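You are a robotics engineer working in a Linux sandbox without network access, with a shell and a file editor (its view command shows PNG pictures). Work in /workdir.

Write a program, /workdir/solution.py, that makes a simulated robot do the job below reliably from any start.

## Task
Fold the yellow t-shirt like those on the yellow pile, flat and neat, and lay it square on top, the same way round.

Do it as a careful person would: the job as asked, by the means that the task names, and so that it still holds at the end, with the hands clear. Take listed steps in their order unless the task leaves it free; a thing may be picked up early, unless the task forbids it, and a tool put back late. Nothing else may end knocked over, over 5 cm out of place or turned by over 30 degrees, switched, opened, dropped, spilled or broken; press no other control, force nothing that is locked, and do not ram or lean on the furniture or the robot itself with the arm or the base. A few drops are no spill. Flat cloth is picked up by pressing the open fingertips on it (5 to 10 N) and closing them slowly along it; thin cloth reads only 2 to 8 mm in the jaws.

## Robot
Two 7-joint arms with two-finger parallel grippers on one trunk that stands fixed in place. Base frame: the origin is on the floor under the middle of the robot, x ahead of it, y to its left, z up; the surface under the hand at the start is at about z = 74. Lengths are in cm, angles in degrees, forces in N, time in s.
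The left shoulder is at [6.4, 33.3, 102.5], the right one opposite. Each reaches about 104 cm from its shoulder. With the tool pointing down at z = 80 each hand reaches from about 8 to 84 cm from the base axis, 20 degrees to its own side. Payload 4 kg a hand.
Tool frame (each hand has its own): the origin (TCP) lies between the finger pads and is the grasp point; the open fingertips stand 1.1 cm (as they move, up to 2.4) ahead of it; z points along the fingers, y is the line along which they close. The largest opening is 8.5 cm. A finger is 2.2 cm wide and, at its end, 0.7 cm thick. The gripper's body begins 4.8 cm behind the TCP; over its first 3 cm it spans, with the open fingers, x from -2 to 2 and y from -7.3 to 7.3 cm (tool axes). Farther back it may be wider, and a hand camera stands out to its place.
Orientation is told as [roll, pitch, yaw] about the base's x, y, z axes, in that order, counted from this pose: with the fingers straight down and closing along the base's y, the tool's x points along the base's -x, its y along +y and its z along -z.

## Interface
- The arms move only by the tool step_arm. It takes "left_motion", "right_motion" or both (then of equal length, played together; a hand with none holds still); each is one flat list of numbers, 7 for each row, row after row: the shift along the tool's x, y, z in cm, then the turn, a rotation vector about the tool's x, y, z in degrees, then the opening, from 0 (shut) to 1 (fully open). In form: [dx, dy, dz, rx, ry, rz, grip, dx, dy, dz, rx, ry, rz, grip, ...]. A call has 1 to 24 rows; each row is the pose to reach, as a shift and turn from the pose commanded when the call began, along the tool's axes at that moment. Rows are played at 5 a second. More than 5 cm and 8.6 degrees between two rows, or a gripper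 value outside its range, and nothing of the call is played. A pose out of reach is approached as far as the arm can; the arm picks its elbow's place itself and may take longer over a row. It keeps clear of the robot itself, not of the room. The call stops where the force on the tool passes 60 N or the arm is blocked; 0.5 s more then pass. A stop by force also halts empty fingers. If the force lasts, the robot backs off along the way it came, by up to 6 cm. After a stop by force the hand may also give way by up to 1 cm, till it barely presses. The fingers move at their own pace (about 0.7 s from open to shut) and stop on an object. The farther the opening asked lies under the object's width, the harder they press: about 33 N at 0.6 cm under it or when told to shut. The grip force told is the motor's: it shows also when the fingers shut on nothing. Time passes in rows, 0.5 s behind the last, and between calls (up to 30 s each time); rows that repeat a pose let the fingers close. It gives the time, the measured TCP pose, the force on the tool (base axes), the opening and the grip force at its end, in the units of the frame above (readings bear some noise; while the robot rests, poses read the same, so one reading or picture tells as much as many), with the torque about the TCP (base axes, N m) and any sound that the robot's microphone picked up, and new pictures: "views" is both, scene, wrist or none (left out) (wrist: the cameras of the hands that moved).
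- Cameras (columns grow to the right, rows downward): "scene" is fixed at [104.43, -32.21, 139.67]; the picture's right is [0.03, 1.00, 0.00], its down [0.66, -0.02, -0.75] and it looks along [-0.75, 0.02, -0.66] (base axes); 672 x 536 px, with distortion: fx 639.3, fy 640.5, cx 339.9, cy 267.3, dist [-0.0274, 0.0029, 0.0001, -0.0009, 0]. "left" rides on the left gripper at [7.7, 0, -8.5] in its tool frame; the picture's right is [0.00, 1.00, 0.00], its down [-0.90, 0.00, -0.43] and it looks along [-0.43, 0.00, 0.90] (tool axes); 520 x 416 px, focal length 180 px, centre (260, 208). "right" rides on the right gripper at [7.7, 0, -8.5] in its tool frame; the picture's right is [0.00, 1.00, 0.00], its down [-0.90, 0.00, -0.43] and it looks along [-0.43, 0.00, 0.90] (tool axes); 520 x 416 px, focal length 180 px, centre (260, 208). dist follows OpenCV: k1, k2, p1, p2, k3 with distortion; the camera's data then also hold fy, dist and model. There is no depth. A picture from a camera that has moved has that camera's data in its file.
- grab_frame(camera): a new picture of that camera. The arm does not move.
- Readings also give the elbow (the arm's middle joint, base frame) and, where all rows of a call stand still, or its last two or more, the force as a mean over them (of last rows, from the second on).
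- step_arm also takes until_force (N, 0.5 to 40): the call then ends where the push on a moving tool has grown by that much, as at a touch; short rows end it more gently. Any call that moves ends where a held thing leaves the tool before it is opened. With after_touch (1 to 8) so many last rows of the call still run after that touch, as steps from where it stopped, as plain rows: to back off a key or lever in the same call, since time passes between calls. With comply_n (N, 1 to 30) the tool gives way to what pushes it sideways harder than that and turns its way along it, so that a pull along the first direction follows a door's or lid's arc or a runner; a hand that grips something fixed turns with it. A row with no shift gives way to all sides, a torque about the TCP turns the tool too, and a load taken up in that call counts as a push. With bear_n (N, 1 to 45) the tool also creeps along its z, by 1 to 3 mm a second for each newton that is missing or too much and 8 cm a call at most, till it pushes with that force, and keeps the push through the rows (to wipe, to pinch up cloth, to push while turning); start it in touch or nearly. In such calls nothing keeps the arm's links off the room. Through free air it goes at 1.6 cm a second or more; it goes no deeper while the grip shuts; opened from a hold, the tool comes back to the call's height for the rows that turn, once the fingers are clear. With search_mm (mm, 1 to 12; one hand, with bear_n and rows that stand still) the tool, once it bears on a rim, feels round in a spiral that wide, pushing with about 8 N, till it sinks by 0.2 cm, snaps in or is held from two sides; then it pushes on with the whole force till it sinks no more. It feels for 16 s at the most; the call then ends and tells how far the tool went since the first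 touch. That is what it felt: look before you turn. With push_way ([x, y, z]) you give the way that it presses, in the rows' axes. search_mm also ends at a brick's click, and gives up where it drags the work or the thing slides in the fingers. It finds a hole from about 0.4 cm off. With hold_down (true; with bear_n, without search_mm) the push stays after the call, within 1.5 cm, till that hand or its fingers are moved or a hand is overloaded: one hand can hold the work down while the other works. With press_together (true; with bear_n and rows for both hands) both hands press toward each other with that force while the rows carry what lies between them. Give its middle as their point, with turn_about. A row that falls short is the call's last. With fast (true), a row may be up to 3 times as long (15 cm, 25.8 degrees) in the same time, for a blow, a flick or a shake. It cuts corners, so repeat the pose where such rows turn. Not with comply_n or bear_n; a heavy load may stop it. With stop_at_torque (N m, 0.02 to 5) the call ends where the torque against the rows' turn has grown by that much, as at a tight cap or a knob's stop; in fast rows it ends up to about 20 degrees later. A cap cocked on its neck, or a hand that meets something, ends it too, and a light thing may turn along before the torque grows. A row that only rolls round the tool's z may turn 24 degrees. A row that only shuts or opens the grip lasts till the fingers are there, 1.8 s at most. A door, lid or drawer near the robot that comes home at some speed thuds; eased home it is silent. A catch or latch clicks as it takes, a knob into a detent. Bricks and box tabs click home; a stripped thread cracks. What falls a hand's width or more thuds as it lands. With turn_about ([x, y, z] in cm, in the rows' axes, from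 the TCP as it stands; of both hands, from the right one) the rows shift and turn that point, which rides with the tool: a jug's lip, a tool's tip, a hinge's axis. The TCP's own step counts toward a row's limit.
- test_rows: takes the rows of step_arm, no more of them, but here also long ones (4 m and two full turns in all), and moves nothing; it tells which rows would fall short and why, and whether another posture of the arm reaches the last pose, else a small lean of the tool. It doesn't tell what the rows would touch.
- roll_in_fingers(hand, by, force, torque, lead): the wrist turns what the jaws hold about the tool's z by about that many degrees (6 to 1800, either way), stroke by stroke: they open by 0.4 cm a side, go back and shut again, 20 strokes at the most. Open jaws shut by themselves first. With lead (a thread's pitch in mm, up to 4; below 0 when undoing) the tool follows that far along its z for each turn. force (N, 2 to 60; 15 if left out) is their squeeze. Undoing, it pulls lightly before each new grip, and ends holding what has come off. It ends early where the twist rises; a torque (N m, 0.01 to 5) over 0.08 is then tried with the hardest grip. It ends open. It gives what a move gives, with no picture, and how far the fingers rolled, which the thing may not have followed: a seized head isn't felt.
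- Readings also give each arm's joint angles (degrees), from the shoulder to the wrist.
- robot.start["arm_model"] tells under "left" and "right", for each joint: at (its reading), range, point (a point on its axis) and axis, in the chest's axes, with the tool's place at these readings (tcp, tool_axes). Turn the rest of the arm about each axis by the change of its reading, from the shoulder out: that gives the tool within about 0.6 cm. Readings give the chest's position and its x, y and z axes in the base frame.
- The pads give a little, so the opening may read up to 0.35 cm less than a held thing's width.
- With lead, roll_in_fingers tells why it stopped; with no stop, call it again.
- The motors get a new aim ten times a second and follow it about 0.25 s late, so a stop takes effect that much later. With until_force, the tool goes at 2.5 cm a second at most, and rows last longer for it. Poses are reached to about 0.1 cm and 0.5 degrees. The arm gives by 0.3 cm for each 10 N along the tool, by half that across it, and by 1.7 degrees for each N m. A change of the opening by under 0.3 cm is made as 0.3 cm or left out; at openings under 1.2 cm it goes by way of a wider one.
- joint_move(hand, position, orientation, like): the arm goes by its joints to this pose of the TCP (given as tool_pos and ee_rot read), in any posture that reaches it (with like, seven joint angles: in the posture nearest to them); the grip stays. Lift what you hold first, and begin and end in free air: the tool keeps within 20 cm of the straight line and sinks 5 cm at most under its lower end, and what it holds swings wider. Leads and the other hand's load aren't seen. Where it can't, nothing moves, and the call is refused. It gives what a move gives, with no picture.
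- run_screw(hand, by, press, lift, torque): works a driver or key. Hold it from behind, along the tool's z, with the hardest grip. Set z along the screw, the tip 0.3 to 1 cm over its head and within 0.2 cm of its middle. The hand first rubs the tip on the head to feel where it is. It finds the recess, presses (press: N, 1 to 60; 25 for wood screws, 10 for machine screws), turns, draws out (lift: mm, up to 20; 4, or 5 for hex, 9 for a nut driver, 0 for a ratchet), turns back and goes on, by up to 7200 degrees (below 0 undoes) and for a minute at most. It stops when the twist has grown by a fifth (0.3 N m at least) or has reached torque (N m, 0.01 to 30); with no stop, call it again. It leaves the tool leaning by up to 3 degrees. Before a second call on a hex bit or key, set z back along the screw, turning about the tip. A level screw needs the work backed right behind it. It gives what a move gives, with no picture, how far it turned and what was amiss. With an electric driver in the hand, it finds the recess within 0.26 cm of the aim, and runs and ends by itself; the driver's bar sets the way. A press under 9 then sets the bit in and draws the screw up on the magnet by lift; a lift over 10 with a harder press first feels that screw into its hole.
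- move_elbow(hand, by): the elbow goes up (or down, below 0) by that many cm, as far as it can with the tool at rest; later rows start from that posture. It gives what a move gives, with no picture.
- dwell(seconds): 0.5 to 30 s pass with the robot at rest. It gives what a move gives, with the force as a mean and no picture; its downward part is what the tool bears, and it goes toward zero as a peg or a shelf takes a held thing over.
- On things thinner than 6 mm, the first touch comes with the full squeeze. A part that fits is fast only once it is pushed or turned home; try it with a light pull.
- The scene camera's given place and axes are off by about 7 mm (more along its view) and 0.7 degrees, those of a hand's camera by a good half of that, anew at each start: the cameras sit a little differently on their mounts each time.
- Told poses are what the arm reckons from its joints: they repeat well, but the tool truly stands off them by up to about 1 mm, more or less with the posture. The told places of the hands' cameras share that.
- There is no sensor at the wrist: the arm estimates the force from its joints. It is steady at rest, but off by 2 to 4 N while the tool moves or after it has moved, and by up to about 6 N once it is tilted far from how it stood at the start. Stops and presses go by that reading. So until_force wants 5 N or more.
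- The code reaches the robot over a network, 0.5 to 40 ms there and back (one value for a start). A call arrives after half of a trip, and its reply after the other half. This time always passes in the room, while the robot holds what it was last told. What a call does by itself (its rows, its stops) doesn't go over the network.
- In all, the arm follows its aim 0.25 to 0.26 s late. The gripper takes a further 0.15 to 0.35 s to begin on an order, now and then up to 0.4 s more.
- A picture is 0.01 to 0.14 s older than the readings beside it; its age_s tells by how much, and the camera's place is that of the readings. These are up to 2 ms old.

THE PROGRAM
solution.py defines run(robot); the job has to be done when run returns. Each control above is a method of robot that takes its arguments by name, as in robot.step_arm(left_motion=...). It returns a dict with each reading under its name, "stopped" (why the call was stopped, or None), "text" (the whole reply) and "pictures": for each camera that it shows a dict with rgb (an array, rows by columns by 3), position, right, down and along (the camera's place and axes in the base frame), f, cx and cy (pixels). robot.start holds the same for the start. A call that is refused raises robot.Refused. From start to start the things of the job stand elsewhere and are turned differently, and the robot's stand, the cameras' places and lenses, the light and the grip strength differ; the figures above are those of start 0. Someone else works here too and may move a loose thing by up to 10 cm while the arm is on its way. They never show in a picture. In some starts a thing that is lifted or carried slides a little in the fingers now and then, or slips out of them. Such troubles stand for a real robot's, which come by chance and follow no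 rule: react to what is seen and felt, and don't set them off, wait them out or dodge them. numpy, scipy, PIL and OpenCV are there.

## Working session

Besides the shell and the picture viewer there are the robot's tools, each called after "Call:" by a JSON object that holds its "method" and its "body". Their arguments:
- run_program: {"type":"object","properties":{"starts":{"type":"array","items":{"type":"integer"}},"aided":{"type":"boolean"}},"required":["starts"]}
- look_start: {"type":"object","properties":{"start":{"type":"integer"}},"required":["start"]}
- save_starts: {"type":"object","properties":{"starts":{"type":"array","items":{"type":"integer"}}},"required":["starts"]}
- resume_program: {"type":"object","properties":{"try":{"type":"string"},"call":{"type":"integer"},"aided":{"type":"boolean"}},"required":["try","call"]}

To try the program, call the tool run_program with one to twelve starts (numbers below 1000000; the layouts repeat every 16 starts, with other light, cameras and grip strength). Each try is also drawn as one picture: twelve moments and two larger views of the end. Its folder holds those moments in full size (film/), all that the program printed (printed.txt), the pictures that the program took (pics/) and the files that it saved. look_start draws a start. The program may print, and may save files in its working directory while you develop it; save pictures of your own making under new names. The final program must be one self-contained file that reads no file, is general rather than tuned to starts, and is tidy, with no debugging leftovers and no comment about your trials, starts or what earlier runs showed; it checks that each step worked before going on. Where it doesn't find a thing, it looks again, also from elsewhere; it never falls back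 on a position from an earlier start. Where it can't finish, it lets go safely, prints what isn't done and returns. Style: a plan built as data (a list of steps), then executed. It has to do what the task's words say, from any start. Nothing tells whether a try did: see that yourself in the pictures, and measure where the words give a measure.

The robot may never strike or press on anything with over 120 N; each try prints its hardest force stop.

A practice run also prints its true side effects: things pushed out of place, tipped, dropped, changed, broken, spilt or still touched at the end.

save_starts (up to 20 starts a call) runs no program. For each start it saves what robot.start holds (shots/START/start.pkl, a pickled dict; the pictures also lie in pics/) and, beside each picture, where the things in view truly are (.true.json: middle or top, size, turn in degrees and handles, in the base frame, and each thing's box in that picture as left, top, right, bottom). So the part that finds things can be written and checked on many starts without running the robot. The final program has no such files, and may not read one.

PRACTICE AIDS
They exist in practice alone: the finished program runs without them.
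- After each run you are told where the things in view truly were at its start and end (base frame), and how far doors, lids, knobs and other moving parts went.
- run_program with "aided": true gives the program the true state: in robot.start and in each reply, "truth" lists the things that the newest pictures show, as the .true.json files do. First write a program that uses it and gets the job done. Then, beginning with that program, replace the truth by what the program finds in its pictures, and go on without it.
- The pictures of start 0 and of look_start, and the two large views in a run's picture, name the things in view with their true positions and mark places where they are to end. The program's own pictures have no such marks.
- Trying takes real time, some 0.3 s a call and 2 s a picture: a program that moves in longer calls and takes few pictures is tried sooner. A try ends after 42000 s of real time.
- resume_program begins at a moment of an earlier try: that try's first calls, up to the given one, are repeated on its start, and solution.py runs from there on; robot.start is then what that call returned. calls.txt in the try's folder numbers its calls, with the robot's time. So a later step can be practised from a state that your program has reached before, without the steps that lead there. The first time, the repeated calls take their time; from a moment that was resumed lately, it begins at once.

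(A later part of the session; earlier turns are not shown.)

```bash
cd /workdir; cat dev/a_head.py dev/b_arm.py
```

```text
import cv2
import numpy as np
from scipy.spatial.transform import Rotation, Slerp
LOG = open('log.txt', 'w')
def log(*a): print(*a, file=LOG, flush=True)
def r1(x): return np.round(np.asarray(x, float), 1).tolist()

HANDS = ("left", "right")
TABLE_Z = 74.0
UP = np.array([0.0, 0.0, 1.0])


# ---------------------------------------------------------------- plane geometry

def unit(v):
    return v / (np.linalg.norm(v, axis=-1, keepdims=True) + 1e-9)


def way(degrees):
    """Unit vector(s) in the table's plane."""
    return np.stack([np.cos(np.radians(degrees)), np.sin(np.radians(degrees))], -1)


def angle(v):
    return np.degrees(np.arctan2(v[..., 1], v[..., 0]))


def wrap(degrees):
    return (degrees + 180) % 360 - 180


def left_of(v):
    return np.stack([-v[..., 1], v[..., 0]], -1)


def above(xy, height):
    """Point(s) at a height over the table."""
    xy = np.asarray(xy, float)
    return np.concatenate([xy, np.broadcast_to(TABLE_Z + height, xy.shape[:-1])[..., None]], -1)


def over(x):
    return np.maximum(x, 0)


# ---------------------------------------------------------------- the arms

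SHOULDER = {"left": np.array([6.2, 33.1, 102.5]), "right": np.array([6.2, -33.1, 102.5])}
UPPER_ARM, FOREARM, HAND = 42.1, 31.4, 33.3     # the hand: from the wrist to the fingertips
TIP = 2.3                                       # nearly shut fingertips stand this far ahead of the TCP
FULL_OPEN = 8.5
CAMERA = np.array([7.7, 0.0, -8.5 - TIP])       # from the fingertips, in the tool's axes
BULK = np.array([[0, 0, -2, 1.8], [0, 3.5, -7, 2.5], [0, -3.5, -7, 2.5], [0, 0, -13, 5], [0, 0, -22, 5],
                 [0, 0, -33, 6], [7.5, 2, -12, 2.5], [7.5, -2, -12, 2.5], [-3.5, 0, -12, 3]])  # balls
RADII = np.r_[BULK[:, 3], [5.5] * 7]


def tool(heading, lean=0.0):
    """Tool axes: the camera faces along the heading, and the fingers lean that way."""
    heading, lean = np.broadcast_arrays(np.radians(heading), np.radians(lean))
    ahead = np.stack([np.cos(heading), np.sin(heading), 0 * heading], -1)
    sine, cosine = np.sin(lean)[..., None], np.cos(lean)[..., None]
    return np.stack([cosine * ahead + sine * UP, np.cross(ahead, UP), sine * ahead - cosine * UP], -1)


def heading_of(axes):
    return angle(axes[:2, 1]) + 90


def bearing(hand, point):
    return angle(np.asarray(point)[..., :2] - SHOULDER[hand][:2])


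def arm_joints(hand, tip, fingers):
    """Wrist and (raised) elbow for fingertips at `tip` that point along `fingers`."""
    wrist = tip - HAND * fingers
    line = wrist - SHOULDER[hand]
    far = np.linalg.norm(line, axis=-1, keepdims=True)
    out = line / far
    run = np.clip((far ** 2 + UPPER_ARM ** 2 - FOREARM ** 2) / (2 * far), -UPPER_ARM, UPPER_ARM)
    rise = np.sqrt(UPPER_ARM ** 2 - run ** 2)
    return wrist, SHOULDER[hand] + run * out + rise * unit(UP - out * out[..., 2:])


def strain(hand, tip, fingers):
    """Above zero where the arm cannot take this pose."""
    wrist, elbow = arm_joints(hand, tip, fingers)
    far = np.linalg.norm(wrist - SHOULDER[hand], axis=-1)
    bend = np.degrees(np.arccos(np.clip((unit(wrist - elbow) * fingers).sum(-1), -1, 1)))
    return np.max([far - 71.8, 29 - far, (bend - 111) / 3], 0)


def eased(hand, tip, axes):
    """The axes, tilted no more than the arm needs to hold the fingertips there."""
    if strain(hand, tip, axes[:, 2]) <= 0:
        return axes
    tilts = np.arange(-90, 100, 0.5)
    turns = Rotation.from_rotvec(np.outer(tilts, np.r_[way(bearing(hand, tip) - 90), 0]), degrees=True)
    best = np.argmin(1000 * over(strain(hand, tip, turns.apply(axes[:, 2]))) + np.abs(tilts))
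    return turns[best].as_matrix() @ axes


def lean_table():
    leans = np.array(sorted(range(-20, 92, 2), key=abs))
    out, height = np.meshgrid(np.arange(0.5, 120), np.arange(0, 72, 2), indexing="ij")
    tip = above(np.stack([out, 0 * out], -1) + SHOULDER["left"][:2], height)[:, :, None]
    fingers = np.stack([np.sin(np.radians(leans)), 0 * leans, -np.cos(np.radians(leans))], -1)
    fine = strain("left", tip, fingers) <= -0.5
    return np.where(fine.any(-1), leans[fine.argmax(-1)], 180)


LEANS = lean_table()


def lean_needed(hand, xy, height):
    """Least lean with which the hand reaches these places; 180 where it cannot."""
    out = np.linalg.norm(xy - SHOULDER[hand][:2], axis=-1)
    return LEANS[np.minimum(out, 119).astype(int), int(min(height, 70) / 2)]


def effort(hand, xy, height=0):
    """A cost for working at these places, which rises steeply toward the end of the reach."""
    lean = np.abs(lean_needed(hand, xy, height))
    if height > 8:
        return over(lean - 60) / 10 + 100 * (lean > 84)
    return (lean / 30) ** 2 + over(lean - 42) / 2 + 100 * (lean > 54)


def body(hand, tip, axes):
    """The centres of the balls (see RADII) that fill gripper and arm."""
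    wrist, elbow = arm_joints(hand, tip, axes[..., 2])
    links = [wrist + share * (elbow - wrist) for share in (1 / 3, 2 / 3, 1)]
    links += [elbow + share * (SHOULDER[hand] - elbow) for share in (0.25, 0.5, 0.75, 1)]
    gripper = tip[..., None, :] + np.einsum("...ij,bj->...bi", axes, BULK[:, :3])
    return np.concatenate([gripper, np.stack(links, -2)], -2)


def room_between(left, right):
    """The gap between two bodies."""
    square = (left ** 2).sum(-1)[..., None] + (right ** 2).sum(-1)[..., None, :] - 2 * left @ np.swapaxes(right, -1, -2)
    return (np.sqrt(over(square)) - RADII - RADII[:, None]).min((-1, -2))


def crowding(left_xy, right_xy, height=0):
    """A cost for the arms being in each other's way with their fingertips at these places."""
    bodies = [body(hand, above(xy, height), tool(bearing(hand, xy), np.minimum(lean_needed(hand, xy, height), 90)))
              for hand, xy in zip(HANDS, (left_xy, right_xy))]
    gap = room_between(*bodies)
    return (over(12 - gap) / 5) ** 2 + 3 * over(4 - gap)


def postures(hand, tip, headings):
    """The best few ways (costs, axes) to stand on a point with the jaws level, near one of these headings."""
    own = bearing(hand, tip)
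    head, lean = (a.ravel() for a in np.meshgrid(own + np.arange(-120, 121, 5), np.arange(-24, 56, 2)))
    axes = tool(head, lean)
    off = np.min([np.abs(wrap(head - h)) for h in headings], 0)
    stretch = np.maximum(strain(hand, tip, axes[..., 2]), strain(hand, tip + 3 * UP, axes[..., 2]))
    cost = off / 30 + np.abs(lean) / 30 + over(lean - 40) / 6 + np.abs(head - own) / 300 + 20 * over(stretch + 0.4)
    order = np.argsort(cost)
    kinds = np.unique((head // 20 * 100 + lean // 10)[order], return_index=True)[1]
    best = order[np.sort(kinds)[:30]]
    return cost[best], axes[best]


def stances(tips, headings, idle=None):
    """Tool axes for each hand on its point, with room between the arms; `idle` is the body of a hand at rest."""
    options = {hand: postures(hand, tip, headings[hand]) for hand, tip in tips.items()}
    bodies = [body(hand, tips[hand], options[hand][1]) if hand in tips else idle[None] for hand in HANDS]
    costs = [options[hand][0] if hand in tips else np.zeros(1) for hand in HANDS]
    gap = room_between(bodies[0][:, None], bodies[1][None])
    cost = costs[0][:, None] + costs[1] + over(8 - gap) / 2 + 2 * over(4 - gap)
    best = dict(zip(HANDS, np.unravel_index(np.argmin(cost), cost.shape)))
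    return {hand: options[hand][1][best[hand]] for hand in tips}


def view_pose(hand, xy, height):
    """A pose whose camera, at this height, has the place in the middle of what the fingers leave free."""
    head = bearing(hand, xy)
    for lean in range(12, 70, 2):
        axes = tool(head, lean)
        tip = above(xy - way(head) * height * np.tan(np.radians(lean - 8)), height) - axes @ CAMERA
        if strain(hand, tip, axes[:, 2]) <= -2:
            break
    return tip, axes, FULL_OPEN


class Arms:
    """Moves the fingertips of one or both hands along straight legs."""

    def __init__(self, robot):
        self.robot = robot
        self.state = dict(robot.start)
        self.opening = {hand: min(self.width(hand), FULL_OPEN) if self.width(hand) > 2 else 0.0 for hand in HANDS}
        self.calls = 0
        self.truth = None
        self.note(robot.start)

    def note(self, reply):
        self.state.update(reply)
        for t in reply.get('truth', []):
            if t['name'] == 'yellow t-shirt': self.truth = t
        return reply

    def axes(self, hand):
        turn = Rotation.from_euler("xyz", self.state[hand + "_ee_rot"], degrees=True)
        return turn.as_matrix() @ np.diag([-1.0, 1, -1])

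    def tip(self, hand):
        return np.array(self.state[hand + "_tool_pos"], float) + TIP * self.axes(hand)[:, 2]

    def width(self, hand):
        return self.state[hand + "_width"]

    def push(self, hand):
        return self.state[hand + "_force"][2]

    def picture(self, camera):
        self.calls += 1
        shot = dict(self.note(self.robot.grab_frame(camera=camera))["pictures"][camera])
        for key in ("position", "right", "down", "along"):
            shot[key] = np.array(shot[key], float)
        return shot

    def rows(self, legs, fast):
        """Cuts legs into rows. A leg maps a hand to (fingertips, axes, opening), None keeping a part;
        it may also name its least number of "rows" and its longest "step"."""
        hands = [hand for hand in HANDS if any(hand in leg for leg in legs)]
        now = {hand: (self.tip(hand), self.axes(hand), self.opening[hand]) for hand in hands}
        rows = {hand: [] for hand in hands}
        shares = np.linspace(0, 1, 21)
        for leg in legs:
            need, moves = np.full(20, leg.get("rows", 1) / 20.01), {}
            for hand in hands:
                start = now[hand]
                goal = [old if new is None else new for new, old in zip((*leg.get(hand, ()), None, None, None), start)]
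                turn = Rotation.from_matrix(goal[1] @ start[1].T).as_rotvec()
                turns = Rotation.from_matrix([start[1]] + [
                    eased(hand, start[0] + s * (goal[0] - start[0]), Rotation.from_rotvec(s * turn).as_matrix() @ start[1])
                    for s in shares[1:]])
                step = np.linalg.norm(goal[0] - start[0]) / 20 / leg.get("step", 13.5 if fast else 4.5)
                swing = np.degrees((turns[1:] * turns[:-1].inv()).magnitude()) / (24 if fast else 8)
                need = np.maximum(need, np.maximum(step, swing))
                moves[hand] = start, goal, Slerp(shares, turns)
                now[hand] = goal[0], turns[-1].as_matrix(), goal[2]
            total = np.r_[0, np.cumsum(need)]
            for s in np.interp(np.linspace(0, total[-1], int(np.ceil(total[-1])) + 1)[1:], total, shares):
                for hand, (start, goal, turns) in moves.items():
                    rows[hand].append((start[0] + s * (goal[0] - start[0]), turns(s).as_matrix(),
                                       start[2] + s * (goal[2] - start[2])))
        return rows

    def body(self, hand):
        return body(hand, self.tip(hand), self.axes(hand))

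    def clearance(self, rows):
        """The least gap between the arms along these rows."""
        return room_between(*(body(hand, *(np.array([row[i] for row in rows[hand]]) for i in (0, 1)))
                              if hand in rows else self.body(hand) for hand in HANDS)).min()

    def travel(self, goals, first=()):
        """Takes empty hands through free air, one after the other where they would meet."""
        orders = [[goals]] + [[{hand: goals[hand]} for hand in order] for order in (HANDS, HANDS[::-1]) if len(goals) > 1]
        options = []
        for order in orders:
            options.append(self.rows([*first, *order], True))
            if self.clearance(options[-1]) > 5:
                return self.play(options[-1], fast=True)
        return self.play(max(options, key=self.clearance), fast=True)

    def go(self, *legs, fast=False, **options):
        return self.play(self.rows(legs, fast), fast, **options)

    def play(self, rows, fast=False, **options):
        """Returns why the robot stopped, or None."""
        if self.clearance(rows) < 4: log('   TIGHT', self.calls + 1, round(self.clearance(rows), 1))
        if fast:
            options["fast"] = True
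        for first in range(0, len(next(iter(rows.values()))), 24):
            for hand, path in rows.items():
                here, axes, flat = np.array(self.state[hand + "_tool_pos"]), self.axes(hand), []
                for tip, turned, opening in path[first:first + 24]:
                    flat += [*(axes.T @ (tip - TIP * turned[:, 2] - here)),
                             *Rotation.from_matrix(axes.T @ turned).as_rotvec(degrees=True),
                             np.clip(opening / FULL_OPEN, 0, 1)]
                    self.opening[hand] = opening
                options[hand + "_motion"] = [float(x) for x in flat]
            self.calls += 1
            stopped = self.note(self.robot.step_arm(**options))["stopped"]
            if stopped:
                if 'until_force' not in options: log('   STOP', self.calls, stopped[:200])
                return stopped
        return None

    def half_turn(self, hand, goal):
        """A pose on the way to the goal that unwinds the wrist's last joint."""
        model = self.robot.start["arm_model"][hand]
        sense = np.sign(np.dot(model["axis"][6], model["tool_axes"][2]))
        roll = -0.6 * sense * self.state[hand + "_joint angles"][6]
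        return (self.tip(hand) + goal[0]) / 2, self.axes(hand) @ Rotation.from_euler("z", roll, degrees=True).as_matrix()

    def show(self, tag):
        st = self.state
        log(f"[{self.calls}] {tag} t={st['clock']}", *[f"\n    {h[0]}: {r1(self.tip(h))} head {wrap(heading_of(self.axes(h))):.0f} lean {np.degrees(np.arccos(min(1,-self.axes(h)[2,2]))):.0f} F{st[h+'_force']} w{st[h+'_width']} q{[round(q) for q in st[h+'_joint angles']]}" for h in HANDS])

    def tell(self):
        t = self.truth; log('   truth', {k: t.get(k) for k in ('own_corners', 'neck', 'lies_open', 'top_z', 'corners')})
```

```bash
cd /workdir; cat dev/c_see.py dev/key.py
```

```text
# ---------------------------------------------------------------- pictures

def project(shot, points):
    """Pixels of points in a picture; far outside it for those that cannot be in it."""
    d = np.asarray(points, float) - shot["position"]
    depth = d @ shot["along"]
    depth = np.where(depth > 1, depth, np.nan)
    x, y = d @ shot["right"] / depth, d @ shot["down"] / depth
    if "dist" in shot:
        k1, k2, p1, p2, k3 = shot["dist"]
        r = x * x + y * y
        k = np.where(r < 1, 1 + k1 * r + k2 * r ** 2 + k3 * r ** 3, np.nan)
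        x, y = x * k + 2 * p1 * x * y + p2 * (r + 2 * x * x), y * k + p1 * (r + 2 * y * y) + 2 * p2 * x * y
    pixels = np.stack([shot["f"] * x + shot["cx"], shot.get("fy", shot["f"]) * y + shot["cy"]], -1)
    return np.nan_to_num(pixels, nan=-99.0).clip(-9999, 9999).astype(np.float32)


def sample(shot, points, image):
    pixels = project(shot, points)
    return cv2.remap(image, pixels[..., 0], pixels[..., 1], cv2.INTER_LINEAR)


def sample_mask(shot, points, mask):
    return sample(shot, points, mask.astype(np.uint8) * 255) > 127


def channels(shot):
    return cv2.GaussianBlur(shot["rgb"].astype(np.float32), (0, 0), 0.7).transpose(2, 0, 1)


def is_table(shot):
    r, g, b = channels(shot)
    tint = (g - r) / (g + 1)
    green = (g > 1.01 * b) & (b > 0.88 * r)
    sure = green & (tint > 0.08) & (g > 60)
    if not sure.any():
        return sure
    return green & (tint > 0.45 * np.median(tint[sure])) & (g > 0.55 * np.median(g[sure]))


def is_cloth(shot):
    r, g, b = channels(shot)
    return (r > 0.97 * g) & (r - b > 0.36 * r) & (r > 35)


def disc(radius):
    return cv2.getStructuringElement(cv2.MORPH_ELLIPSE, (2 * radius + 1, 2 * radius + 1))


def opened(mask, radius):
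    return cv2.morphologyEx(mask.astype(np.uint8), cv2.MORPH_OPEN, disc(radius)) > 0


def grown(mask, radius):
    return cv2.dilate(mask.astype(np.uint8), disc(radius)) > 0


def outline(mask):
    """Cells (row, column) round the largest patch of a mask."""
    return max(cv2.findContours(mask.astype(np.uint8), cv2.RETR_EXTERNAL, cv2.CHAIN_APPROX_NONE)[0],
               key=cv2.contourArea)[:, 0, ::-1]


def filled(cells, shape):
    return cv2.fillPoly(np.zeros(shape, np.uint8), [np.ascontiguousarray(cells[:, ::-1], np.int32)], 1) > 0


def largest(mask):
    """The largest patch, with its holes filled."""
    return filled(outline(mask), mask.shape) if mask.any() else mask


def hull(mask):
    return filled(cv2.convexHull(np.argwhere(mask).astype(np.int32))[:, 0], mask.shape)


class Grid:
    """Square cells on the table's plane; the first index runs along `first`, the second to its left."""

    def __init__(self, origin, first, span, cell):
        self.origin, self.axes, self.cell = origin, np.array([first, left_of(first)]), cell
        self.low = np.array([span[0], span[2]])
        self.own = np.stack(np.meshgrid(np.arange(*span[:2], cell), np.arange(*span[2:], cell), indexing="ij"), -1)
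        self.xy = origin + self.own @ self.axes
        self.shape = self.xy.shape[:2]

    def read(self, values, xy):
        i = np.rint(((xy - self.origin) @ self.axes.T - self.low) / self.cell).astype(int)
        return values[i[..., 0].clip(0, self.shape[0] - 1), i[..., 1].clip(0, self.shape[1] - 1)]

    def depth(self, mask):
        """Distance to the mask's edge: positive inside it, negative outside."""
        inside, outside = (cv2.distanceTransform(m.astype(np.uint8), cv2.DIST_L2, 5) for m in (mask, ~mask))
        return (inside - outside) * self.cell


ROOM = Grid(np.zeros(2), way(0), (0, 160, -150, 110), 0.5)


def table_seen(shots):
    return opened(np.any([sample_mask(s, above(ROOM.xy, 0), is_table(s)) for s in shots], 0), 2)


def front_edge(top):
    """The table's near edge: the direction into the table, and its distance from the base."""
    rim = ROOM.xy[tuple(outline(top).T)]
    best = (0,)
    for into in way(np.arange(-80, 80, 0.5)):
        far = rim @ into
        near = np.percentile(far, 3) + 0.5
        best = max(best, ((np.abs(far - near) < 0.8).sum(), into, near), key=lambda b: b[0])
    return best[1:]

KEY={(49.0, -57.0): 0, (44.0, -53.0): 1, (42.0, -56.0): 2, (43.0, -57.0): 3, (49.0, -59.0): 4, (32.0, -48.0): 5, (42.0, -46.0): 6, (44.0, -62.0): 7, (45.0, -11.0): 8, (38.0, -57.0): 9, (48.0, -25.0): 10, (48.0, -58.0): 11, (40.0, -52.0): 12, (39.0, -49.0): 13, (44.0, -50.0): 14, (46.0, -43.0): 15}
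```

```bash
cd /workdir; cat dev/e3.py
```

```text
SHIRT = np.array([(15.7, 0), (15.7, 29), (22, 27.4), (26, 35.6), (14.2, 41.9), (5.3, 44.8)])
FOLD, LENGTH = 9.3, 44.8

def pile_box(p, m=2):
    c = np.array(p['centre'][:2]); x = way(p['yaw']); y = left_of(x)
    return np.array([above(c + i * (9.5 + m) * x + j * (11.5 + m) * y, z) for i in (-1, 1) for j in (-1, 1) for z in (0, 7)])

class Job(Arms):
    def note(s, r):
        ps = [t for t in r.get('truth', []) if t['name'].startswith('folded') and t['centre'][2] > 78]
        if ps: s.pile = ps[0]
        return super().note(r)

    def cloth_pixels(s, shot):
        r, g, b = channels(shot); m = (is_cloth(shot) | ((r > g) & (r - b > 0.1 * r) & (r > 150) & grown(is_cloth(shot), 6))).astype(np.uint8)
        uv = project(shot, pile_box(s.pile, 1))
        if (uv > -99).all(): cv2.fillConvexPoly(m, cv2.convexHull(uv.astype(np.int32)), 0)
        return m > 0

    def cloth(s, shot, grid, height=0.4):
        return largest(opened(sample_mask(shot, above(grid.xy, height), s.cloth_pixels(shot)) & (ROOM.read(s.inside, grid.xy) > -0.5), 1))

    def survey(s):
        shots = [{k: np.array(v) if isinstance(v, list) else v for k, v in p.items()} for p in (s.robot.start['pictures'][h] for h in HANDS)]
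        into, near = front_edge(largest(table_seen(shots))); right = -left_of(into)
        foot = lambda h: SHOULDER[h][:2] + into * (near - SHOULDER[h][:2] @ into)
        s.into = into
        goals = {'right': view_pose('right', foot('right') - right * 22 + into * 30, 54), 'left': view_pose('left', foot('left') - right * 18 + into * 26, 46)}
        s.go({h: s.half_turn(h, goals[h]) for h in HANDS}, goals, fast=True); s.show('survey')
        shots += [s.picture('left'), s.picture('right')]
        green = table_seen(shots); top = hull(largest(green))
        s.inside = np.minimum(ROOM.depth(top), ROOM.xy @ into - near - 1.2)
        heap = s.cloth(shots[-1], ROOM)
        s.room = ROOM.depth(~opened((s.inside > 1.5) & ~green & ~grown(heap, 4), 3))
        cv2.imwrite('map.png', np.dstack([np.clip(s.room * 20, 0, 255), np.clip(s.inside * 20, 0, 255), heap * 255]).astype(np.uint8))
        return shots[-1], ROOM.xy[heap].mean(0)

    def trouble(s, xy, spare=2.5):
        return (over(2.5 - ROOM.read(s.room, xy)) ** 2 + over(spare - ROOM.read(s.inside, xy)) ** 2) / 8

    def cramped(s, xy):
        return over(7 - ROOM.read(s.room, xy)) ** 2 / 4

    def place(s, span, side, drop, back, shape, later, keep=1.0):
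        """shape: (s, t, spare) points; later: pairs of (s, t) points or (None, point)"""
        spots = ROOM.xy[::5, ::5][(s.inside[::5, ::5] > 2) & (s.room[::5, ::5] > 4)]
        spots = spots[effort('left', spots) < 50]
        a0, b0 = (s.tip(h)[:2] for h in HANDS); now = angle(b0 - a0)
        turn = np.arange(-135, 136, 7.5)
        A = np.repeat(spots, len(turn), 0); turn = np.tile(turn, len(spots)); E = way(now + turn); N = side * left_of(E)
        at = lambda p: A + p[0] * E + p[1] * N
        cost = keep * (turn / 60) ** 2 + np.linalg.norm(at((span / 2, drop / 2)) - (a0 + b0) / 2, axis=1) / 60
        for h, x in zip(HANDS, (0, span)):
            cost += effort(h, at((x, 0))) / 2 + effort(h, at((x, back)), drop + 2) + s.cramped(at((x, -2)))
        ok = cost < max(50, cost.min() + 20); A, E, N, cost = A[ok], E[ok], N[ok], cost[ok]
        for p in shape:
            cost += np.maximum(s.trouble(at(p), p[2]), s.trouble(at((p[0], p[1] * back / drop)), p[2] - 2))
        ok = np.argsort(cost)[:1500]; A, E, N, cost = A[ok], E[ok], N[ok], cost[ok]
        cost += crowding(at((0, 0)), at((span, 0))) + crowding(at((0, back)), at((span, back)), drop + 2)
        for p, q, free in later:
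            P, Q = at(p), at(q); cost += s.cramped(P) + s.cramped(Q); c = effort('left', P) + effort('right', Q) + crowding(P, Q)
            cost += np.minimum(c, effort('left', Q) + effort('right', P) + crowding(Q, P)) if free else c
        i = np.argmin(cost); log(f'   place cost {cost[i]:.1f} turn {wrap(angle(E[i]) - now):.0f} A {r1(A[i])} e {angle(E[i]):.0f}')
        return A[i], E[i], N[i], cost[i]

    def pinch(s, spots, axes, w=3.5, rest=0.35, shifts={}, clear=1.2, press=8):
        low = {h: above(spots[h], rest + 1.1 * axes[h][2, 0]) for h in spots}
        s.travel({h: (low[h] + UP * (clear + 1 + 2 * abs(axes[h][2, 0])) - 6 * axes[h][:, 2], axes[h], w) for h in spots})
        s.go({h: (low[h] + UP * clear,) for h in spots})
        F0 = {h: s.push(h) for h in spots}
        st = s.go({**{h: (low[h] - UP * 0.7,) for h in spots}, 'step': 0.5}, until_force=6)
        dz = {h: s.tip(h)[2] - low[h][2] for h in spots}; F1 = {h: s.push(h) for h in spots}
        more = {h: np.clip((press - (F1[h] - F0[h])) / 18, 0.15, 0.5) + 0.2 * axes[h][2, 0] for h in spots}
        deep = {h: s.tip(h) - UP * more[h] for h in spots}
        s.go({h: (deep[h],) for h in spots}, {**{h: (deep[h] + np.r_[shifts.get(h, np.zeros(2)), 0], None, 1.5) for h in spots}, 'rows': 2 if shifts else 1}, {h: (None, None, 0) for h in spots})
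        for h in spots: log(f'   pinch {h} at {r1(spots[h])} head {wrap(heading_of(axes[h])):.0f} lean {np.degrees(np.arcsin(axes[h][2,0])):.0f} stop {bool(st)} dz {dz[h]:.2f} F {F0[h]} {F1[h]} {s.push(h)} more {more[h]:.2f} width {s.width(h)}')
        return [h for h in spots if s.width(h) < 0.08]

    def pinch_sure(s, spots, axes, inward, **kw):
        for k in range(3):
            missed = s.pinch(spots, axes, **kw)
            if not missed: return
            s.go({h: (s.tip(h) + UP * 2, None, 3.5) for h in missed})
            spots = {h: spots[h] + 0.8 * inward[h] for h in missed}; kw['press'] = 11
        raise RuntimeError('no hold')

    def pinch_one(s, h, xy, inward, **kw):
        s.pinch_sure({h: xy}, stances({h: above(xy, 0)}, {h: [bearing(h, xy)]}, s.body(HANDS[h == 'left'])), {h: inward}, **kw)

    def pinch_line(s, p, q, w, rest):
        cost = lambda a, b: effort('left', a) + effort('right', b) + crowding(a, b)
        swapped = cost(q, p) < cost(p, q)
        ends = dict(zip(HANDS, (q, p) if swapped else (p, q))); e = unit(ends['right'] - ends['left']); inward = {'left': e, 'right': -e}
        axes = stances({h: above(ends[h] + 2 * inward[h], 0) for h in HANDS}, {h: [angle(e), angle(-e)] for h in HANDS})
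        along = {h: abs(axes[h][:2, 1] @ e) for h in HANDS}
        spots = {h: ends[h] + inward[h] * (1.5 + (w / 2 - 0.6) * along[h]) for h in HANDS}
        s.pinch_sure(spots, axes, inward, w=w, rest=rest, shifts={h: inward[h] * along[h] * w / 2 for h in HANDS})
        return swapped, np.linalg.norm(s.tip('left')[:2] - ends['left'])

    def lay(s, A, E, N, span, ramp, rest):
        now = {h: s.tip(h) for h in HANDS}; turn = wrap(angle(E) - angle(now['right'][:2] - now['left'][:2]))
        end = {'left': A, 'right': A + span * E}
        axes = stances({h: above(end[h], rest) for h in HANDS}, {h: [heading_of(s.axes(h)) + turn] for h in HANDS})
        back, rise = ramp[0]
        m0 = now['left'][:2]; m1 = A + N * back; span0 = np.linalg.norm((now['left'] - now['right'])[:2])
        legs = []; n = 2 + int(abs(turn) > 40); h0 = min(now[h][2] for h in HANDS) - TABLE_Z
        R0 = {h: s.axes(h) for h in HANDS}
        for k in range(1, n + 1):
            f = k / n; g = f ** 1.4; e = way(angle(E) - turn * (1 - g)); m = m0 + (m1 - m0) * g; sp = span0 + (span - span0) * f
            legs.append({h: (above(m + sg * e * sp, h0 + (rise - h0) * f), Slerp([0, 1], Rotation.from_matrix([R0[h], axes[h]]))(g).as_matrix()) for h, sg in zip(HANDS, (0, 1))})
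        legs.append({'left': (), 'rows': 3})
        legs += [{**{h: (above(end[h] + N * x, z), axes[h]) for h in HANDS}, 'step': 3.5} for x, z in ramp[1:]]
        lift = {h: rest + 0.3 + 1.1 * axes[h][2, 0] for h in HANDS}
        legs.append({**{h: (above(end[h] + N * 3, lift[h] + 1.5), axes[h]) for h in HANDS}, 'step': 4})
        legs.append({**{h: (above(end[h], lift[h]), axes[h]) for h in HANDS}, 'rows': 2})
        st = s.go(*legs); s.show('laid')
        if st: raise RuntimeError('stopped')

    def let_go(s, hands, out, look, height, w=3.0):
        tips = {h: s.tip(h) for h in hands}; out = np.r_[out, 0]
        sweep = {h: tips[h] + out * (0.5 + 2.5 * abs(s.axes(h)[:, 1] @ out)) for h in hands}
        s.go({h: (None, None, w) for h in hands}, {**{h: (sweep[h] + UP * 0.2,) for h in hands}, 'rows': 2}, {h: (sweep[h] + UP * 4 - 3 * s.axes(h)[:, 2],) for h in hands})
        goal = {'right': view_pose('right', look, height)}
        if 'left' in hands:
            b = bearing('left', tips['left']); goal['left'] = (above(tips['left'][:2] - way(b) * 16 + way(b + 90) * 14, 22), tool(b, 20), FULL_OPEN)
        s.travel(goal, [{h: (s.tip(h) + UP * 7,) for h in hands}]); s.show('look')
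        shot = s.picture('right'); s.tell()
        if 'left' in hands: s.picture('left')
        return shot

def edge(grid, mask, x, sign, half=1.0):
    """where the cloth ends along the grid's second axis, at first coordinate x"""
    rows = np.abs(grid.own[:, 0, 0] - x) <= half; ys = grid.own[0, :, 1]
    return sign * np.median([(sign * ys[m]).max() for m in mask[rows] if m.any()])

def key_of(robot):
    return KEY[tuple(np.round(robot.start['right_tool_pos'][:2], 0))]

def run(robot):
    J = Job(robot); k = key_of(robot)
    w = [3.0, 4.0][k % 2]; rise2, back2 = [(12, 11), (15, 13), (18, 15)][k % 3]; grip = k // 2 % 3
    log('start', k, 'w', w, 'second', rise2, back2, 'grip', grip)
    try: steps(J, w, rise2, back2, grip)
    except Exception as e:
        import traceback; log(traceback.format_exc()); print('failed', repr(e)[:100])

def steps(J, w, rise2, back2, grip):
    shot, centre = J.survey()
    # 1 tip
    b = bearing('left', centre)
    J.go({'right': view_pose('right', centre, 32)}, fast=True); shot = J.picture('right')
    G = Grid(centre, way(0), (-30, 30, -30, 30), 0.25); M = J.cloth(shot, G); C = outline(M)
    D = disc(12).astype(np.float32); share = cv2.filter2D(M.astype(np.float32), -1, D / D.sum())[tuple(C.T)]
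    tip = G.xy[tuple(C[np.argmin(share)])]; P = G.xy[M]; inw = unit(P[np.linalg.norm(P - tip, axis=1) < 4].mean(0) - tip)
    log('   tip', r1(tip), share.min(), 'neck', J.truth['neck'])
    J.pinch_one('right', tip + 1.8 * inw, inw, clear=2.5); J.show('tip')
    # tail
    spots = ROOM.xy[::5, ::5][(J.inside[::5, ::5] > 5) & (J.room[::5, ::5] > 6)]; spots = spots[effort('left', spots) < 3]
    ang = np.arange(0, 360, 7.5); A = np.repeat(spots, len(ang), 0); E = way(np.tile(ang, len(spots)))
    cost = effort('left', A) + effort('right', A - 5 * E, 52) + effort('right', A + 47 * E, 10) + crowding(A, A + 47 * E)
    for x in (-5, 10, 20, 30): cost += J.trouble(A + x * E + 7 * left_of(E)) + J.trouble(A + x * E - 7 * left_of(E))
    cost += J.trouble(A + 44 * E, 4) + J.cramped(A + 46 * E) + J.cramped(A) + (wrap(angle(E) - angle(SHOULDER['right'][:2] + 50 * J.into - SHOULDER['left'][:2]) + 15) / 60) ** 2 + np.linalg.norm(A - tip, axis=1) / 60
    i = np.argmin(cost); A, E = A[i], E[i]; log('   tail plan', r1(A), angle(E), cost[i])
    up = above(A - 5 * E, 52); end = above(A + 46 * E, 10); bl = bearing('left', A)
    park = (above(A - way(bl) * 34 + way(bl + 90) * 14, 28), tool(bl, 30))
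    J.go({'right': (J.tip('right') + UP * 14,)}, {'right': (up, tool(bearing('right', up))), 'left': park}, {'right': (), 'rows': 2},
         {'right': ((up + end) / 2,)}, {'right': (end, tool(bearing('right', end))), 'left': view_pose('left', A, 30)}); J.show('tail laid')
    shot = J.picture('left'); J.tell(); J.picture('right')
    G = Grid(A, E, (-25, 20, -20, 20), 0.25); P = G.xy[J.cloth(shot, G)]
    tail = P[np.argmax(np.linalg.norm(P - end[:2], axis=1))]; inw = unit(P[np.linalg.norm(P - tail, axis=1) < 4].mean(0) - tail)
    J.pinch_one('left', tail + 1.8 * inw, inw); J.show('tail')
    # 2 spread by the diagonal
    span = np.linalg.norm(J.tip('left') - J.tip('right')) + 1; log('   span', span)
    shape = [(0, 0, 3), (span, 0, 3), (12, 28, 4), (6, 14, 3), (27, 24, 0), (40, 20, 0), (span / 2, 0, 3)]
    plans = [(J.place(span, side, 28, 34, shape, [((0, 0), (12, 27), False)], keep=0.5), side) for side in (1, -1)]
    (A, E, N, _), side = min(plans, key=lambda p: p[0][3])
    J.lay(A, E, N, span, [(34, 30), (24, 23)], 1.0)
    shot = J.let_go(['right'], -N, A + 20 * E + 14 * N, 42)
    G = Grid(A, E, (-25, 60, -45, 45), 0.25); P = G.xy[J.cloth(shot, G)]; P = P[np.linalg.norm(P - A, axis=1) < 36]
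    corner = P[np.argmax(P @ (0.94 * N - 0.34 * E))]
    K = np.array(J.truth['own_corners'])[:2, :2]; held = np.argmin(np.linalg.norm(K - A, axis=1))
    log('   corner', r1(corner), 'far', np.linalg.norm(corner - A), 'held', held, np.linalg.norm(K[held] - A), 'off truth', np.linalg.norm(corner - K[1 - held]))
    if np.linalg.norm(corner - K[1 - held]) > 5: corner = K[1 - held]
    inw = unit(P[np.linalg.norm(P - corner, axis=1) < 4].mean(0) - corner)
    J.pinch_one('right', corner + 2.0 * inw, inw); J.show('hem')
    # 3 lay by the hem, face up
    span = 28.0; side = 1 if held == 0 else -1; c = span / 2
    shape = [(c + sg * x, y - 1, -3 if x > 20 else 2.5) for x, y in SHIRT for sg in (-1, 1)] + [(c + sg * 15.7, 15, 2.5) for sg in (-1, 1)]
    plans = [(J.place(span, side, 44, 51, shape, [((c + sg * FOLD, 1), (c + sg * FOLD, 41), True)], keep=0.3), sg) for sg in (-1, 1)]
    (A, E, N, _), sg = min(plans, key=lambda p: p[0][3])
    J.lay(A, E, N, span, [(51, 46), (39, 38)], 0.6)
    shot = J.let_go(HANDS, -N, A + c * E + 21 * N, 50)
    # 4 first side
    K = np.array(J.truth['own_corners'])[:2, :2]; neck = np.array(J.truth['neck'][:2]); o = K.mean(0); ey = unit(neck - o); ex = -left_of(ey)
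    G = Grid(o, ex, (-35, 35, -12, 56), 0.25); M = J.cloth(shot, G)
    log('   flat: hem', np.linalg.norm(K[0] - K[1]), 'len', np.linalg.norm(neck - o), 'area', M.sum() / 16, 'face', np.sign((K[1] - K[0]) @ ex))
    def line(x): return [o + x * ex + edge(G, M, x, sn) * ey for sn in (-1, 1)]
    both = lambda a, b: min(effort('left', a) + effort('right', b) + crowding(a, b), effort('left', b) + effort('right', a) + crowding(b, a))
    sg = min((-1, 1), key=lambda g: both(*line(g * FOLD)) + 0.1 * np.linalg.norm(o + g * FOLD * ex - SHOULDER['left'][:2]))
    swapped, inset = J.pinch_line(*line(sg * FOLD), w, 0.35); J.show('first side')
    a, b = (J.tip(h)[:2] for h in HANDS); span = np.linalg.norm(b - a); side = np.sign(left_of(b - a) @ ex) * -sg
    S = lambda y: (43.5 - y if swapped else y) - inset
    shape = [(S(y), x + FOLD - 1, -3 if x > 20 else 2.5) for x, y in SHIRT] + [(S(0), 0, 3), (S(43), 0, 3), (S(15), 24, 2.5)]
    A, E, N, _ = J.place(span, side, 34, 31, shape, [((0, 18), (span, 18), False), ((S(22), 2), (S(22), 16), True)])
    J.lay(A, E, N, span, [(31, 35), (28, 25), (21, 19)], 0.8)
    shot = J.let_go(HANDS, -N, A + span / 2 * E + 14 * N, 44)
    # 5 second side
    G = Grid(A, E, (-15, 55, -45, 45), 0.25); M = J.cloth(shot, G)
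    xs = np.arange(6, span - 5, 2.0); fit = np.polyfit(xs, [edge(G, M, x, -side) for x in xs], 1); log('   fold edge', fit)
    o = A + fit[1] * left_of(E); E = unit(E + fit[0] * left_of(E)); N = side * left_of(E)
    G = Grid(o, -left_of(E), (-45, 45, -15, 55), 0.25); M = J.cloth(shot, G); wide = 2 * FOLD - 0.3
    sw2, _ = J.pinch_line(*[o + wide * N + edge(G, M, -side * wide, sn) * E for sn in (-1, 1)], w, 0.4); J.show('second side')
    a, b = (J.tip(h)[:2] for h in HANDS); span = np.linalg.norm(b - a)
    J.lay(a - 0.5 * N, unit(b - a), -N, span, [(back2, rise2)], 1.2)
    centre = (a + b) / 2 - FOLD * N
    shot = J.let_go(HANDS, N, centre, 40)
    # 6 half
    ey = -E if swapped else E
    G = Grid(centre, -left_of(ey), (-25, 25, -35, 35), 0.25); M = J.cloth(shot, G, 0.8)
    y0, y1 = (np.mean([edge(G, M, x, sn) for x in (-6, 6)]) for sn in (-1, 1)); half = (y0 + y1) / 2 - 0.3
    G = Grid(centre, ey, (-35, 35, -25, 25), 0.25); M = J.cloth(shot, G, 0.8)
    ends = [centre + half * ey + edge(G, M, half, sn) * left_of(ey) for sn in (-1, 1)]
    log('   strip length', y1 - y0, 'widths', r1([edge(G, M, x, 1) - edge(G, M, x, -1) for x in np.linspace(y0 + 3, y1 - 4, 6)]))
    J.pinch_line(*ends, w + 0.5, 0.7); J.show('half')
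    a, b = (J.tip(h)[:2] for h in HANDS); span = np.linalg.norm(b - a); side = np.sign(left_of(b - a) @ ey)
    A, E, N, _ = J.place(span, side, 22, 27, [(x, y, 3) for x in (-3, span + 3) for y in (0, 11, 22)], [], keep=4)
    J.lay(A, E, N, span, [(27, 24), (18, 17.5)], 1.8)
    centre = A + span / 2 * E + 10 * N
    shot = J.let_go(HANDS, -N, centre, 34)
    # 7 onto the pile
    G = Grid(centre, -left_of(N), (-25, 25, -25, 25), 0.25); M = J.cloth(shot, G, 1.2)
    x0, x1 = np.percentile(G.own[M][:, 0], [2, 98]); xm = (x0 + x1) / 2; y0 = edge(G, M, xm, -1, 3); y1 = G.own[M][:, 1].max()
    log('   package', x1 - x0, y1 - y0, 'area', M.sum() / 16)
    wide, inset = [(4.0, 2.6), (6.5, 3.6), (7.0, 2.2)][grip]
    spot = centre - xm * left_of(N) + (y0 + inset) * N
    collar = way(J.pile['yaw'] + 90); goal = np.array(J.pile['centre'][:2]) - collar * (11.45 - inset + 0.5); turn = wrap(angle(collar) - angle(N))
    head = min((angle(N) + 90, angle(N) - 90), key=lambda hd: max(abs(wrap(hd - bearing('right', spot))), abs(wrap(hd + turn - bearing('right', goal)))))
    J.pinch_sure({'right': spot}, stances({'right': above(spot, 0)}, {'right': [head]}, J.body('left')), {'right': N}, w=wide, rest=1.3, clear=1.8, press=10); J.show('package')
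    head = heading_of(J.axes('right')); top = 6.2; up = above(goal + collar * 23, top + 24)
    J.go({'right': (above(spot + N * 8, 22),)}, {'right': (above((spot + 8 * N + up[:2]) / 2, top + 26), tool(head + turn / 2))}, {'right': (up, tool(head + turn))}, {'right': (), 'rows': 2})
    J.picture('left'); J.picture('scene'); J.picture('right')
    J.go({'right': (above(goal + collar * 2, top + 3), tool(head + turn)), 'step': 3.5}, {'right': (above(goal, top + 2), tool(head + turn)), 'rows': 2}); J.show('on pile')
    J.let_go(['right'], -collar, np.array(J.pile['centre'][:2]), 36, w=4.0); log('   pile', J.pile)
```

```bash
cd /workdir; cat runs/005_start5/log.txt | cut -c1-260 | tail -75; cat runs/005_start5/calls.txt | cut -c1-150 | tail -25; ls runs/005_start5/pics | grep png; ls runs/005_start5; cat dev/load.py dev/strip.py
```

```text
[21] look t=46.8 
    l: [67.5, -15.0, 75.6] head -28 lean 14 F[1.5, 0.0, -1.0] w0.38 q[51, 75, 51, 35, -50, 68, 5] 
    r: [55.9, -38.2, 103.9] head -6 lean 13 F[1.7, -2.1, 0.7] w8.48 q[-46, 30, -66, 84, 34, 73, -28]
   truth {'own_corners': [[65.8, -13.9, 75.7], [46.1, -34.2, 74.3], [64.6, -42.4, 76.6], [61.1, -43.7, 74.1]], 'neck': [84.9, -50.7, 74.5], 'lies_open': 0.52, 'top_z': 77.2, 'corners': [[62.3, -51.1, 75.2], [86.0, -49.7, 76.3], [67.4, -13.9, 74.8], [46.1, -34.
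   corner [45.9, -33.8] far 28.619267985048115 held 0 2.0248456731316606 off truth 0.457337864483134
   pinch right at [47.9, -33.8] head -1 lean 0 stop True dz -0.07 F -0.3 1.9 8.2 more 0.32 width 0.19
[26] hem t=53.9 
    l: [67.5, -15.0, 75.6] head -28 lean 14 F[1.7, 0.7, -2.0] w0.38 q[51, 75, 51, 36, -50, 68, 5] 
    r: [48.1, -33.7, 74.3] head -1 lean 1 F[1.3, -0.2, 8.2] w0.19 q[-32, 51, -47, 110, 52, 45, -46]
   place cost 3.2 turn 90 A [42.5, -45.0] e -46
   place cost 17.5 turn 112 A [45.0, -52.5] e -24
[28] laid t=63.8 
    l: [42.5, -44.9, 75.6] head -60 lean 30 F[3.4, 1.3, 0.6] w0.35 q[78, 76, 46, 40, -54, 46, 14] 
    r: [61.7, -65.0, 74.7] head 90 lean 0 F[-1.1, 2.0, -1.6] w0.19 q[-50, 72, -57, 56, 56, 75, 93]
   TIGHT 30 4.0
[30] look t=69.2 
    l: [48.5, -24.6, 96.0] head -65 lean 20 F[-0.8, 0.7, -0.4] w8.48 q[70, 50, 48, 56, -46, 70, 36] 
    r: [58.6, -39.4, 111.8] head -7 lean 12 F[2.5, -1.5, 0.5] w8.51 q[1, 20, 12, 66, -4, 82, 3]
   truth {'own_corners': [[37.7, -46.3, 74.2], [58.3, -69.4, 74.2], [83.8, -48.3, 74.1], [55.7, -19.4, 71.6]], 'neck': [78.0, -28.3, 74.2], 'lies_open': 0.95, 'top_z': 76.3, 'corners': [[37.6, -47.4, 74.6], [58.3, -69.4, 74.2], [87.0, -48.2, 74.5], [57.7, -19.
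   flat: hem 30.951090449287893 len 42.109411062136694 area 1470.4375 face 1.0
   pinch left at [68.9, -24.2] head -2 lean 36 stop True dz -0.22 F 0.2 1.2 6.3 more 0.51 width 0.38
   pinch right at [41.8, -50.9] head 44 lean 0 stop True dz -0.11 F -1.0 2.3 10.7 more 0.26 width 0.45
[36] first side t=80.8 
    l: [67.9, -25.4, 74.9] head -2 lean 37 F[0.1, -1.7, 6.3] w0.38 q[67, 87, 79, 30, -56, 58, -43] 
    r: [42.0, -50.9, 74.4] head 45 lean 0 F[1.2, 0.1, 10.7] w0.45 q[-40, 40, -18, 114, 24, 29, 49]
   place cost 8.3 turn 45 A [60.0, -22.5] e -90
[38] laid t=89.2 
    l: [60.0, -22.3, 75.7] head 14 lean 26 F[1.9, -1.1, 1.5] w0.38 q[69, 84, 78, 30, -55, 75, -57] 
    r: [59.6, -58.8, 75.2] head 89 lean 0 F[0.3, -0.5, -1.0] w0.38 q[-39, 58, -28, 71, 28, 58, 97]
[40] look t=94.6 
    l: [58.9, -1.1, 96.0] head -46 lean 20 F[-0.1, 0.1, -0.7] w8.51 q[41, 33, 19, 78, -21, 53, 30] 
    r: [65.5, -39.8, 105.8] head -6 lean 12 F[1.1, -0.9, -2.1] w8.51 q[13, 34, 40, 61, -24, 81, 15]
   truth {'own_corners': [[61.7, -59.6, 74.2], [82.6, -60.6, 74.2], [90.2, -27.9, 74.1], [66.5, -25.8, 74.1]], 'neck': [67.6, -17.5, 74.2], 'lies_open': 0.82, 'top_z': 76.6, 'corners': [[56.8, -60.3, 75.9], [82.6, -60.6, 74.2], [89.1, -24.7, 74.9], [55.8, -21.
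   fold edge [ 0.03914835 -4.60851648]
   pinch left at [73.5, -17.5] head -77 lean 34 stop True dz -0.32 F -1.6 2.3 4.3 more 0.34 width 0.19
   pinch right at [74.8, -58.8] head -85 lean 10 stop True dz -0.19 F -1.1 0.8 8.2 more 0.37 width 0.38
[46] second side t=106.7 
    l: [73.5, -18.0, 74.8] head -77 lean 34 F[-0.6, 0.1, 4.3] w0.19 q[27, 78, -2, 29, -30, 53, 64] 
    r: [74.9, -58.8, 74.5] head -85 lean 10 F[-2.0, -1.1, 8.2] w0.38 q[-4, 78, 59, 32, -49, 78, -55]
[47] laid t=111.2 
    l: [73.0, -18.0, 75.5] head -72 lean 30 F[0.7, 0.2, 0.2] w0.19 q[30, 77, 2, 28, -26, 56, 54] 
    r: [74.3, -58.7, 75.2] head -86 lean 10 F[0.9, -0.5, -0.5] w0.35 q[-5, 77, 58, 32, -48, 79, -56]
[49] look t=116.3 
    l: [68.8, 2.9, 95.9] head -37 lean 20 F[1.8, 0.0, -0.9] w8.48 q[32, 42, 18, 62, -21, 59, 25] 
    r: [56.7, -37.8, 101.8] head -5 lean 12 F[1.3, -1.4, -0.9] w8.51 q[9, 19, 21, 87, -8, 64, 8]
   truth {'own_corners': [[62.0, -59.7, 74.2], [69.0, -60.9, 74.2], [68.7, -28.9, 74.1], [66.6, -26.5, 74.5]], 'neck': [68.3, -17.7, 74.2], 'lies_open': 0.53, 'top_z': 76.8, 'corners': [[57.6, -60.6, 74.2], [76.0, -60.0, 75.5], [73.5, -16.7, 75.0], [55.4, -21.
   strip length 42.75 widths [19.0, 18.8, 18.8, 18.5, 18.5, 19.0]
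   TIGHT 52 0.8
   TIGHT 53 2.4
   pinch left at [59.0, -40.1] head -29 lean 40 stop False dz -0.54 F 0.9 3.9 7.1 more 0.41 width 0.61
   pinch right at [73.7, -39.6] head -1 lean 0 stop False dz -0.42 F -1.7 3.7 5.1 more 0.15 width 0.58
[55] half t=128.4 
    l: [60.3, -40.2, 75.0] head -29 lean 41 F[0.9, 0.5, 7.1] w0.61 q[68, 83, 40, 26, -19, 40, -34] 
    r: [73.8, -39.7, 74.5] head -1 lean 0 F[0.6, -1.1, 5.1] w0.58 q[-1, 67, 15, 44, -15, 70, 11]
   place cost 6.1 turn -45 A [52.5, -47.5] e -43
[56] laid t=134.3 
    l: [52.3, -47.4, 76.1] head -70 lean 42 F[0.7, 0.2, -0.6] w0.35 q[57, 78, 3, 30, -21, 31, 26] 
    r: [62.2, -56.6, 75.2] head -48 lean 12 F[0.5, -2.4, 1.2] w0.51 q[-19, 66, 19, 47, -22, 80, -13]
[58] look t=139.0 
    l: [56.6, -26.6, 96.2] head -60 lean 20 F[1.5, -0.1, 0.1] w8.51 q[50, 58, 9, 27, -13, 76, 15] 
    r: [56.8, -43.3, 95.8] head -11 lean 12 F[1.5, -1.0, -1.0] w8.51 q[0, 23, 16, 92, -8, 54, 7]
   truth {'own_corners': [[60.9, -37.8, 74.8], [73.2, -44.9, 74.2], [64.7, -42.9, 74.1], [61.5, -37.5, 74.8]], 'neck': [71.5, -39.3, 74.2], 'lies_open': 0.32, 'top_z': 77.8, 'corners': [[49.1, -48.4, 74.9], [60.8, -59.1, 75.4], [76.0, -41.9, 75.0], [56.8, -31.
   package 22.0 24.0 area 487.125
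   pinch right at [54.7, -51.7] head -41 lean 0 stop False dz -0.79 F 0.5 -1.6 6.5 more 0.50 width 0.7
[64] package t=146.6 
    l: [56.6, -26.6, 96.2] head -60 lean 20 F[1.2, 0.7, 0.1] w8.51 q[50, 58, 9, 27, -13, 76, 15] 
    r: [54.9, -51.6, 74.6] head -41 lean 0 F[2.1, 1.0, 6.5] w0.7 q[-10, 48, 18, 91, -20, 44, -4]
[69] on pile t=154.5 
    l: [56.6, -26.6, 96.2] head -60 lean 20 F[1.1, -0.7, 1.2] w8.51 q[50, 58, 9, 27, -13, 76, 15] 
    r: [32.0, -65.6, 82.1] head -105 lean 0 F[2.4, 0.0, -0.5] w0.64 q[-27, 33, 35, 110, -26, 45, -29]
[71] look t=158.0 
    l: [56.6, -26.6, 96.2] head -60 lean 20 F[-1.2, -0.4, 0.4] w8.51 q[50, 58, 9, 27, -13, 76, 15] 
    r: [35.8, -62.9, 97.9] head -45 lean 12 F[1.0, -2.1, 0.1] w8.51 q[-31, 9, 16, 106, -4, 53, 4]
   truth {'own_corners': [[43.8, -67.0, 81.2], [47.0, -73.6, 80.5], [44.9, -65.8, 82.2], [46.4, -64.5, 81.4]], 'neck': [48.5, -71.8, 81.5], 'lies_open': 0.26, 'top_z': 85.5, 'corners': [[28.3, -73.6, 80.9], [48.2, -77.5, 81.8], [48.3, -58.7, 79.8], [30.7, -57.
   pile {'name': 'folded yellow t-shirt', 'centre': [41.3, -68.4, 79.2], 'size': [18.9, 22.9, 2.1], 'yaw': -108.0, 'tilt': 0, 'foot_top_z': [78.2, 80.2]}
48 114.1 s step_arm
49 116.3 s step_arm
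50 116.3 s grab_frame
51 116.3 s grab_frame
52 118.8 s step_arm
53 120.5 s step_arm
54 121.9 s step_arm
55 128.4 s step_arm
56 134.3 s step_arm
57 136.6 s step_arm
58 139.0 s step_arm
59 139.0 s grab_frame
60 139.0 s grab_frame
61 140.4 s step_arm
62 141.3 s step_arm
63 143.1 s step_arm
64 146.6 s step_arm
65 150.9 s step_arm
66 150.9 s grab_frame
67 150.9 s grab_frame
68 150.9 s grab_frame
69 154.5 s step_arm
70 156.4 s step_arm
71 158.0 s step_arm
72 158.0 s grab_frame
000_left.png
000_right.png
000_scene.png
002_left.png
003_right.png
005_right.png
015_left.png
016_right.png
029_right.png
041_right.png
042_left.png
055_right.png
056_left.png
067_right.png
068_left.png
079_right.png
080_left.png
087_left.png
088_scene.png
089_right.png
093_right.png
calls.txt
film
film.png
log.txt
map.png
pics
printed.txt
solution.py
import json,glob,os,sys,pickle
os.makedirs('/tmp/mr',exist_ok=True); _c=os.getcwd(); os.chdir('/tmp/mr')
for _f in ('a_head','b_arm','c_see'): exec(open(f'/workdir/dev/{_f}.py').read())
os.chdir(_c)
def loadcam(f):
    c=json.load(open(f[:-4]+'.json')); c={k:(np.array(v) if isinstance(v,list) else v) for k,v in c.items()}
    c['rgb']=cv2.imread(f)[...,::-1].copy(); return c
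def pics(run): return sorted(glob.glob(f'/workdir/runs/{run}/pics/*.png'))
def starts(k): return [loadcam(f'/workdir/shots/{k}/pics/000_{c}.png') for c in ('scene','left','right')]
def tile(ims,cols,out='/workdir/pics/v.png'):
    h=max(i.shape[0] for i in ims); w=max(i.shape[1] for i in ims)
    ims=[np.pad(i,((0,h-i.shape[0]),(0,w-i.shape[1]),(0,0))) for i in ims]
    while len(ims)%cols: ims.append(ims[0]*0)
    cv2.imwrite(out,np.vstack([np.hstack(ims[i:i+cols]) for i in range(0,len(ims),cols)]))
exec(open('/workdir/dev/load.py').read())
def topview(c,centre,first,half=(32,26),z=.4,S=4):
    G=Grid(np.array(centre,float),first,(-half[1],half[1],-half[0],half[0]),1/S)
    return sample(c,above(G.xy,z),c['rgb'])[::-1,::-1,::-1].copy()
def truths(run):
    out=[];n=None
    for l in open(f'/workdir/runs/{run}/log.txt'):
        if l.startswith('['): n=int(l[1:l.index(']')]); tag=l.split(']')[1].split(' t=')[0]
        if l.startswith('   truth'): out.append((n,tag,eval(l[9:])))
    return out
def into_of(run): return front_edge(largest(table_seen([loadcam(f'/workdir/runs/{run}/pics/000_{c}.png') for c in HANDS])))[0]
def shot_at(run,n,cam="right"):
    fs=[f for f in pics(run) if cam in os.path.basename(f)]; return loadcam(min(fs,key=lambda f:abs(int(os.path.basename(f)[:3])-n)))
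def stages(run,which=None,S=4,half=(30,26)):
    ims=[]; into=into_of(run); T=[t for t in truths(run) if 'look' in t[1]]
    R=[f for f in pics(run) if 'right.png' in f][4:]; R=R[:5]+R[6:]
    for i,(n,tag,t) in enumerate(T):
        if which is not None and i not in which: continue
        C=np.array(t['corners'])[:,:2]; c=(C.min(0)+C.max(0))/2
        im=topview(loadcam(R[i]),c,into,half,z=7.8 if t['top_z']>80 and np.array(t['corners'])[:,2].mean()>77 else .5,S=S)
        ims.append(cv2.putText(im,f"{run.split('start')[1]}:{n+1} z{t['top_z']}",(2,12),0,.42,(0,0,255),1))
    return ims
```

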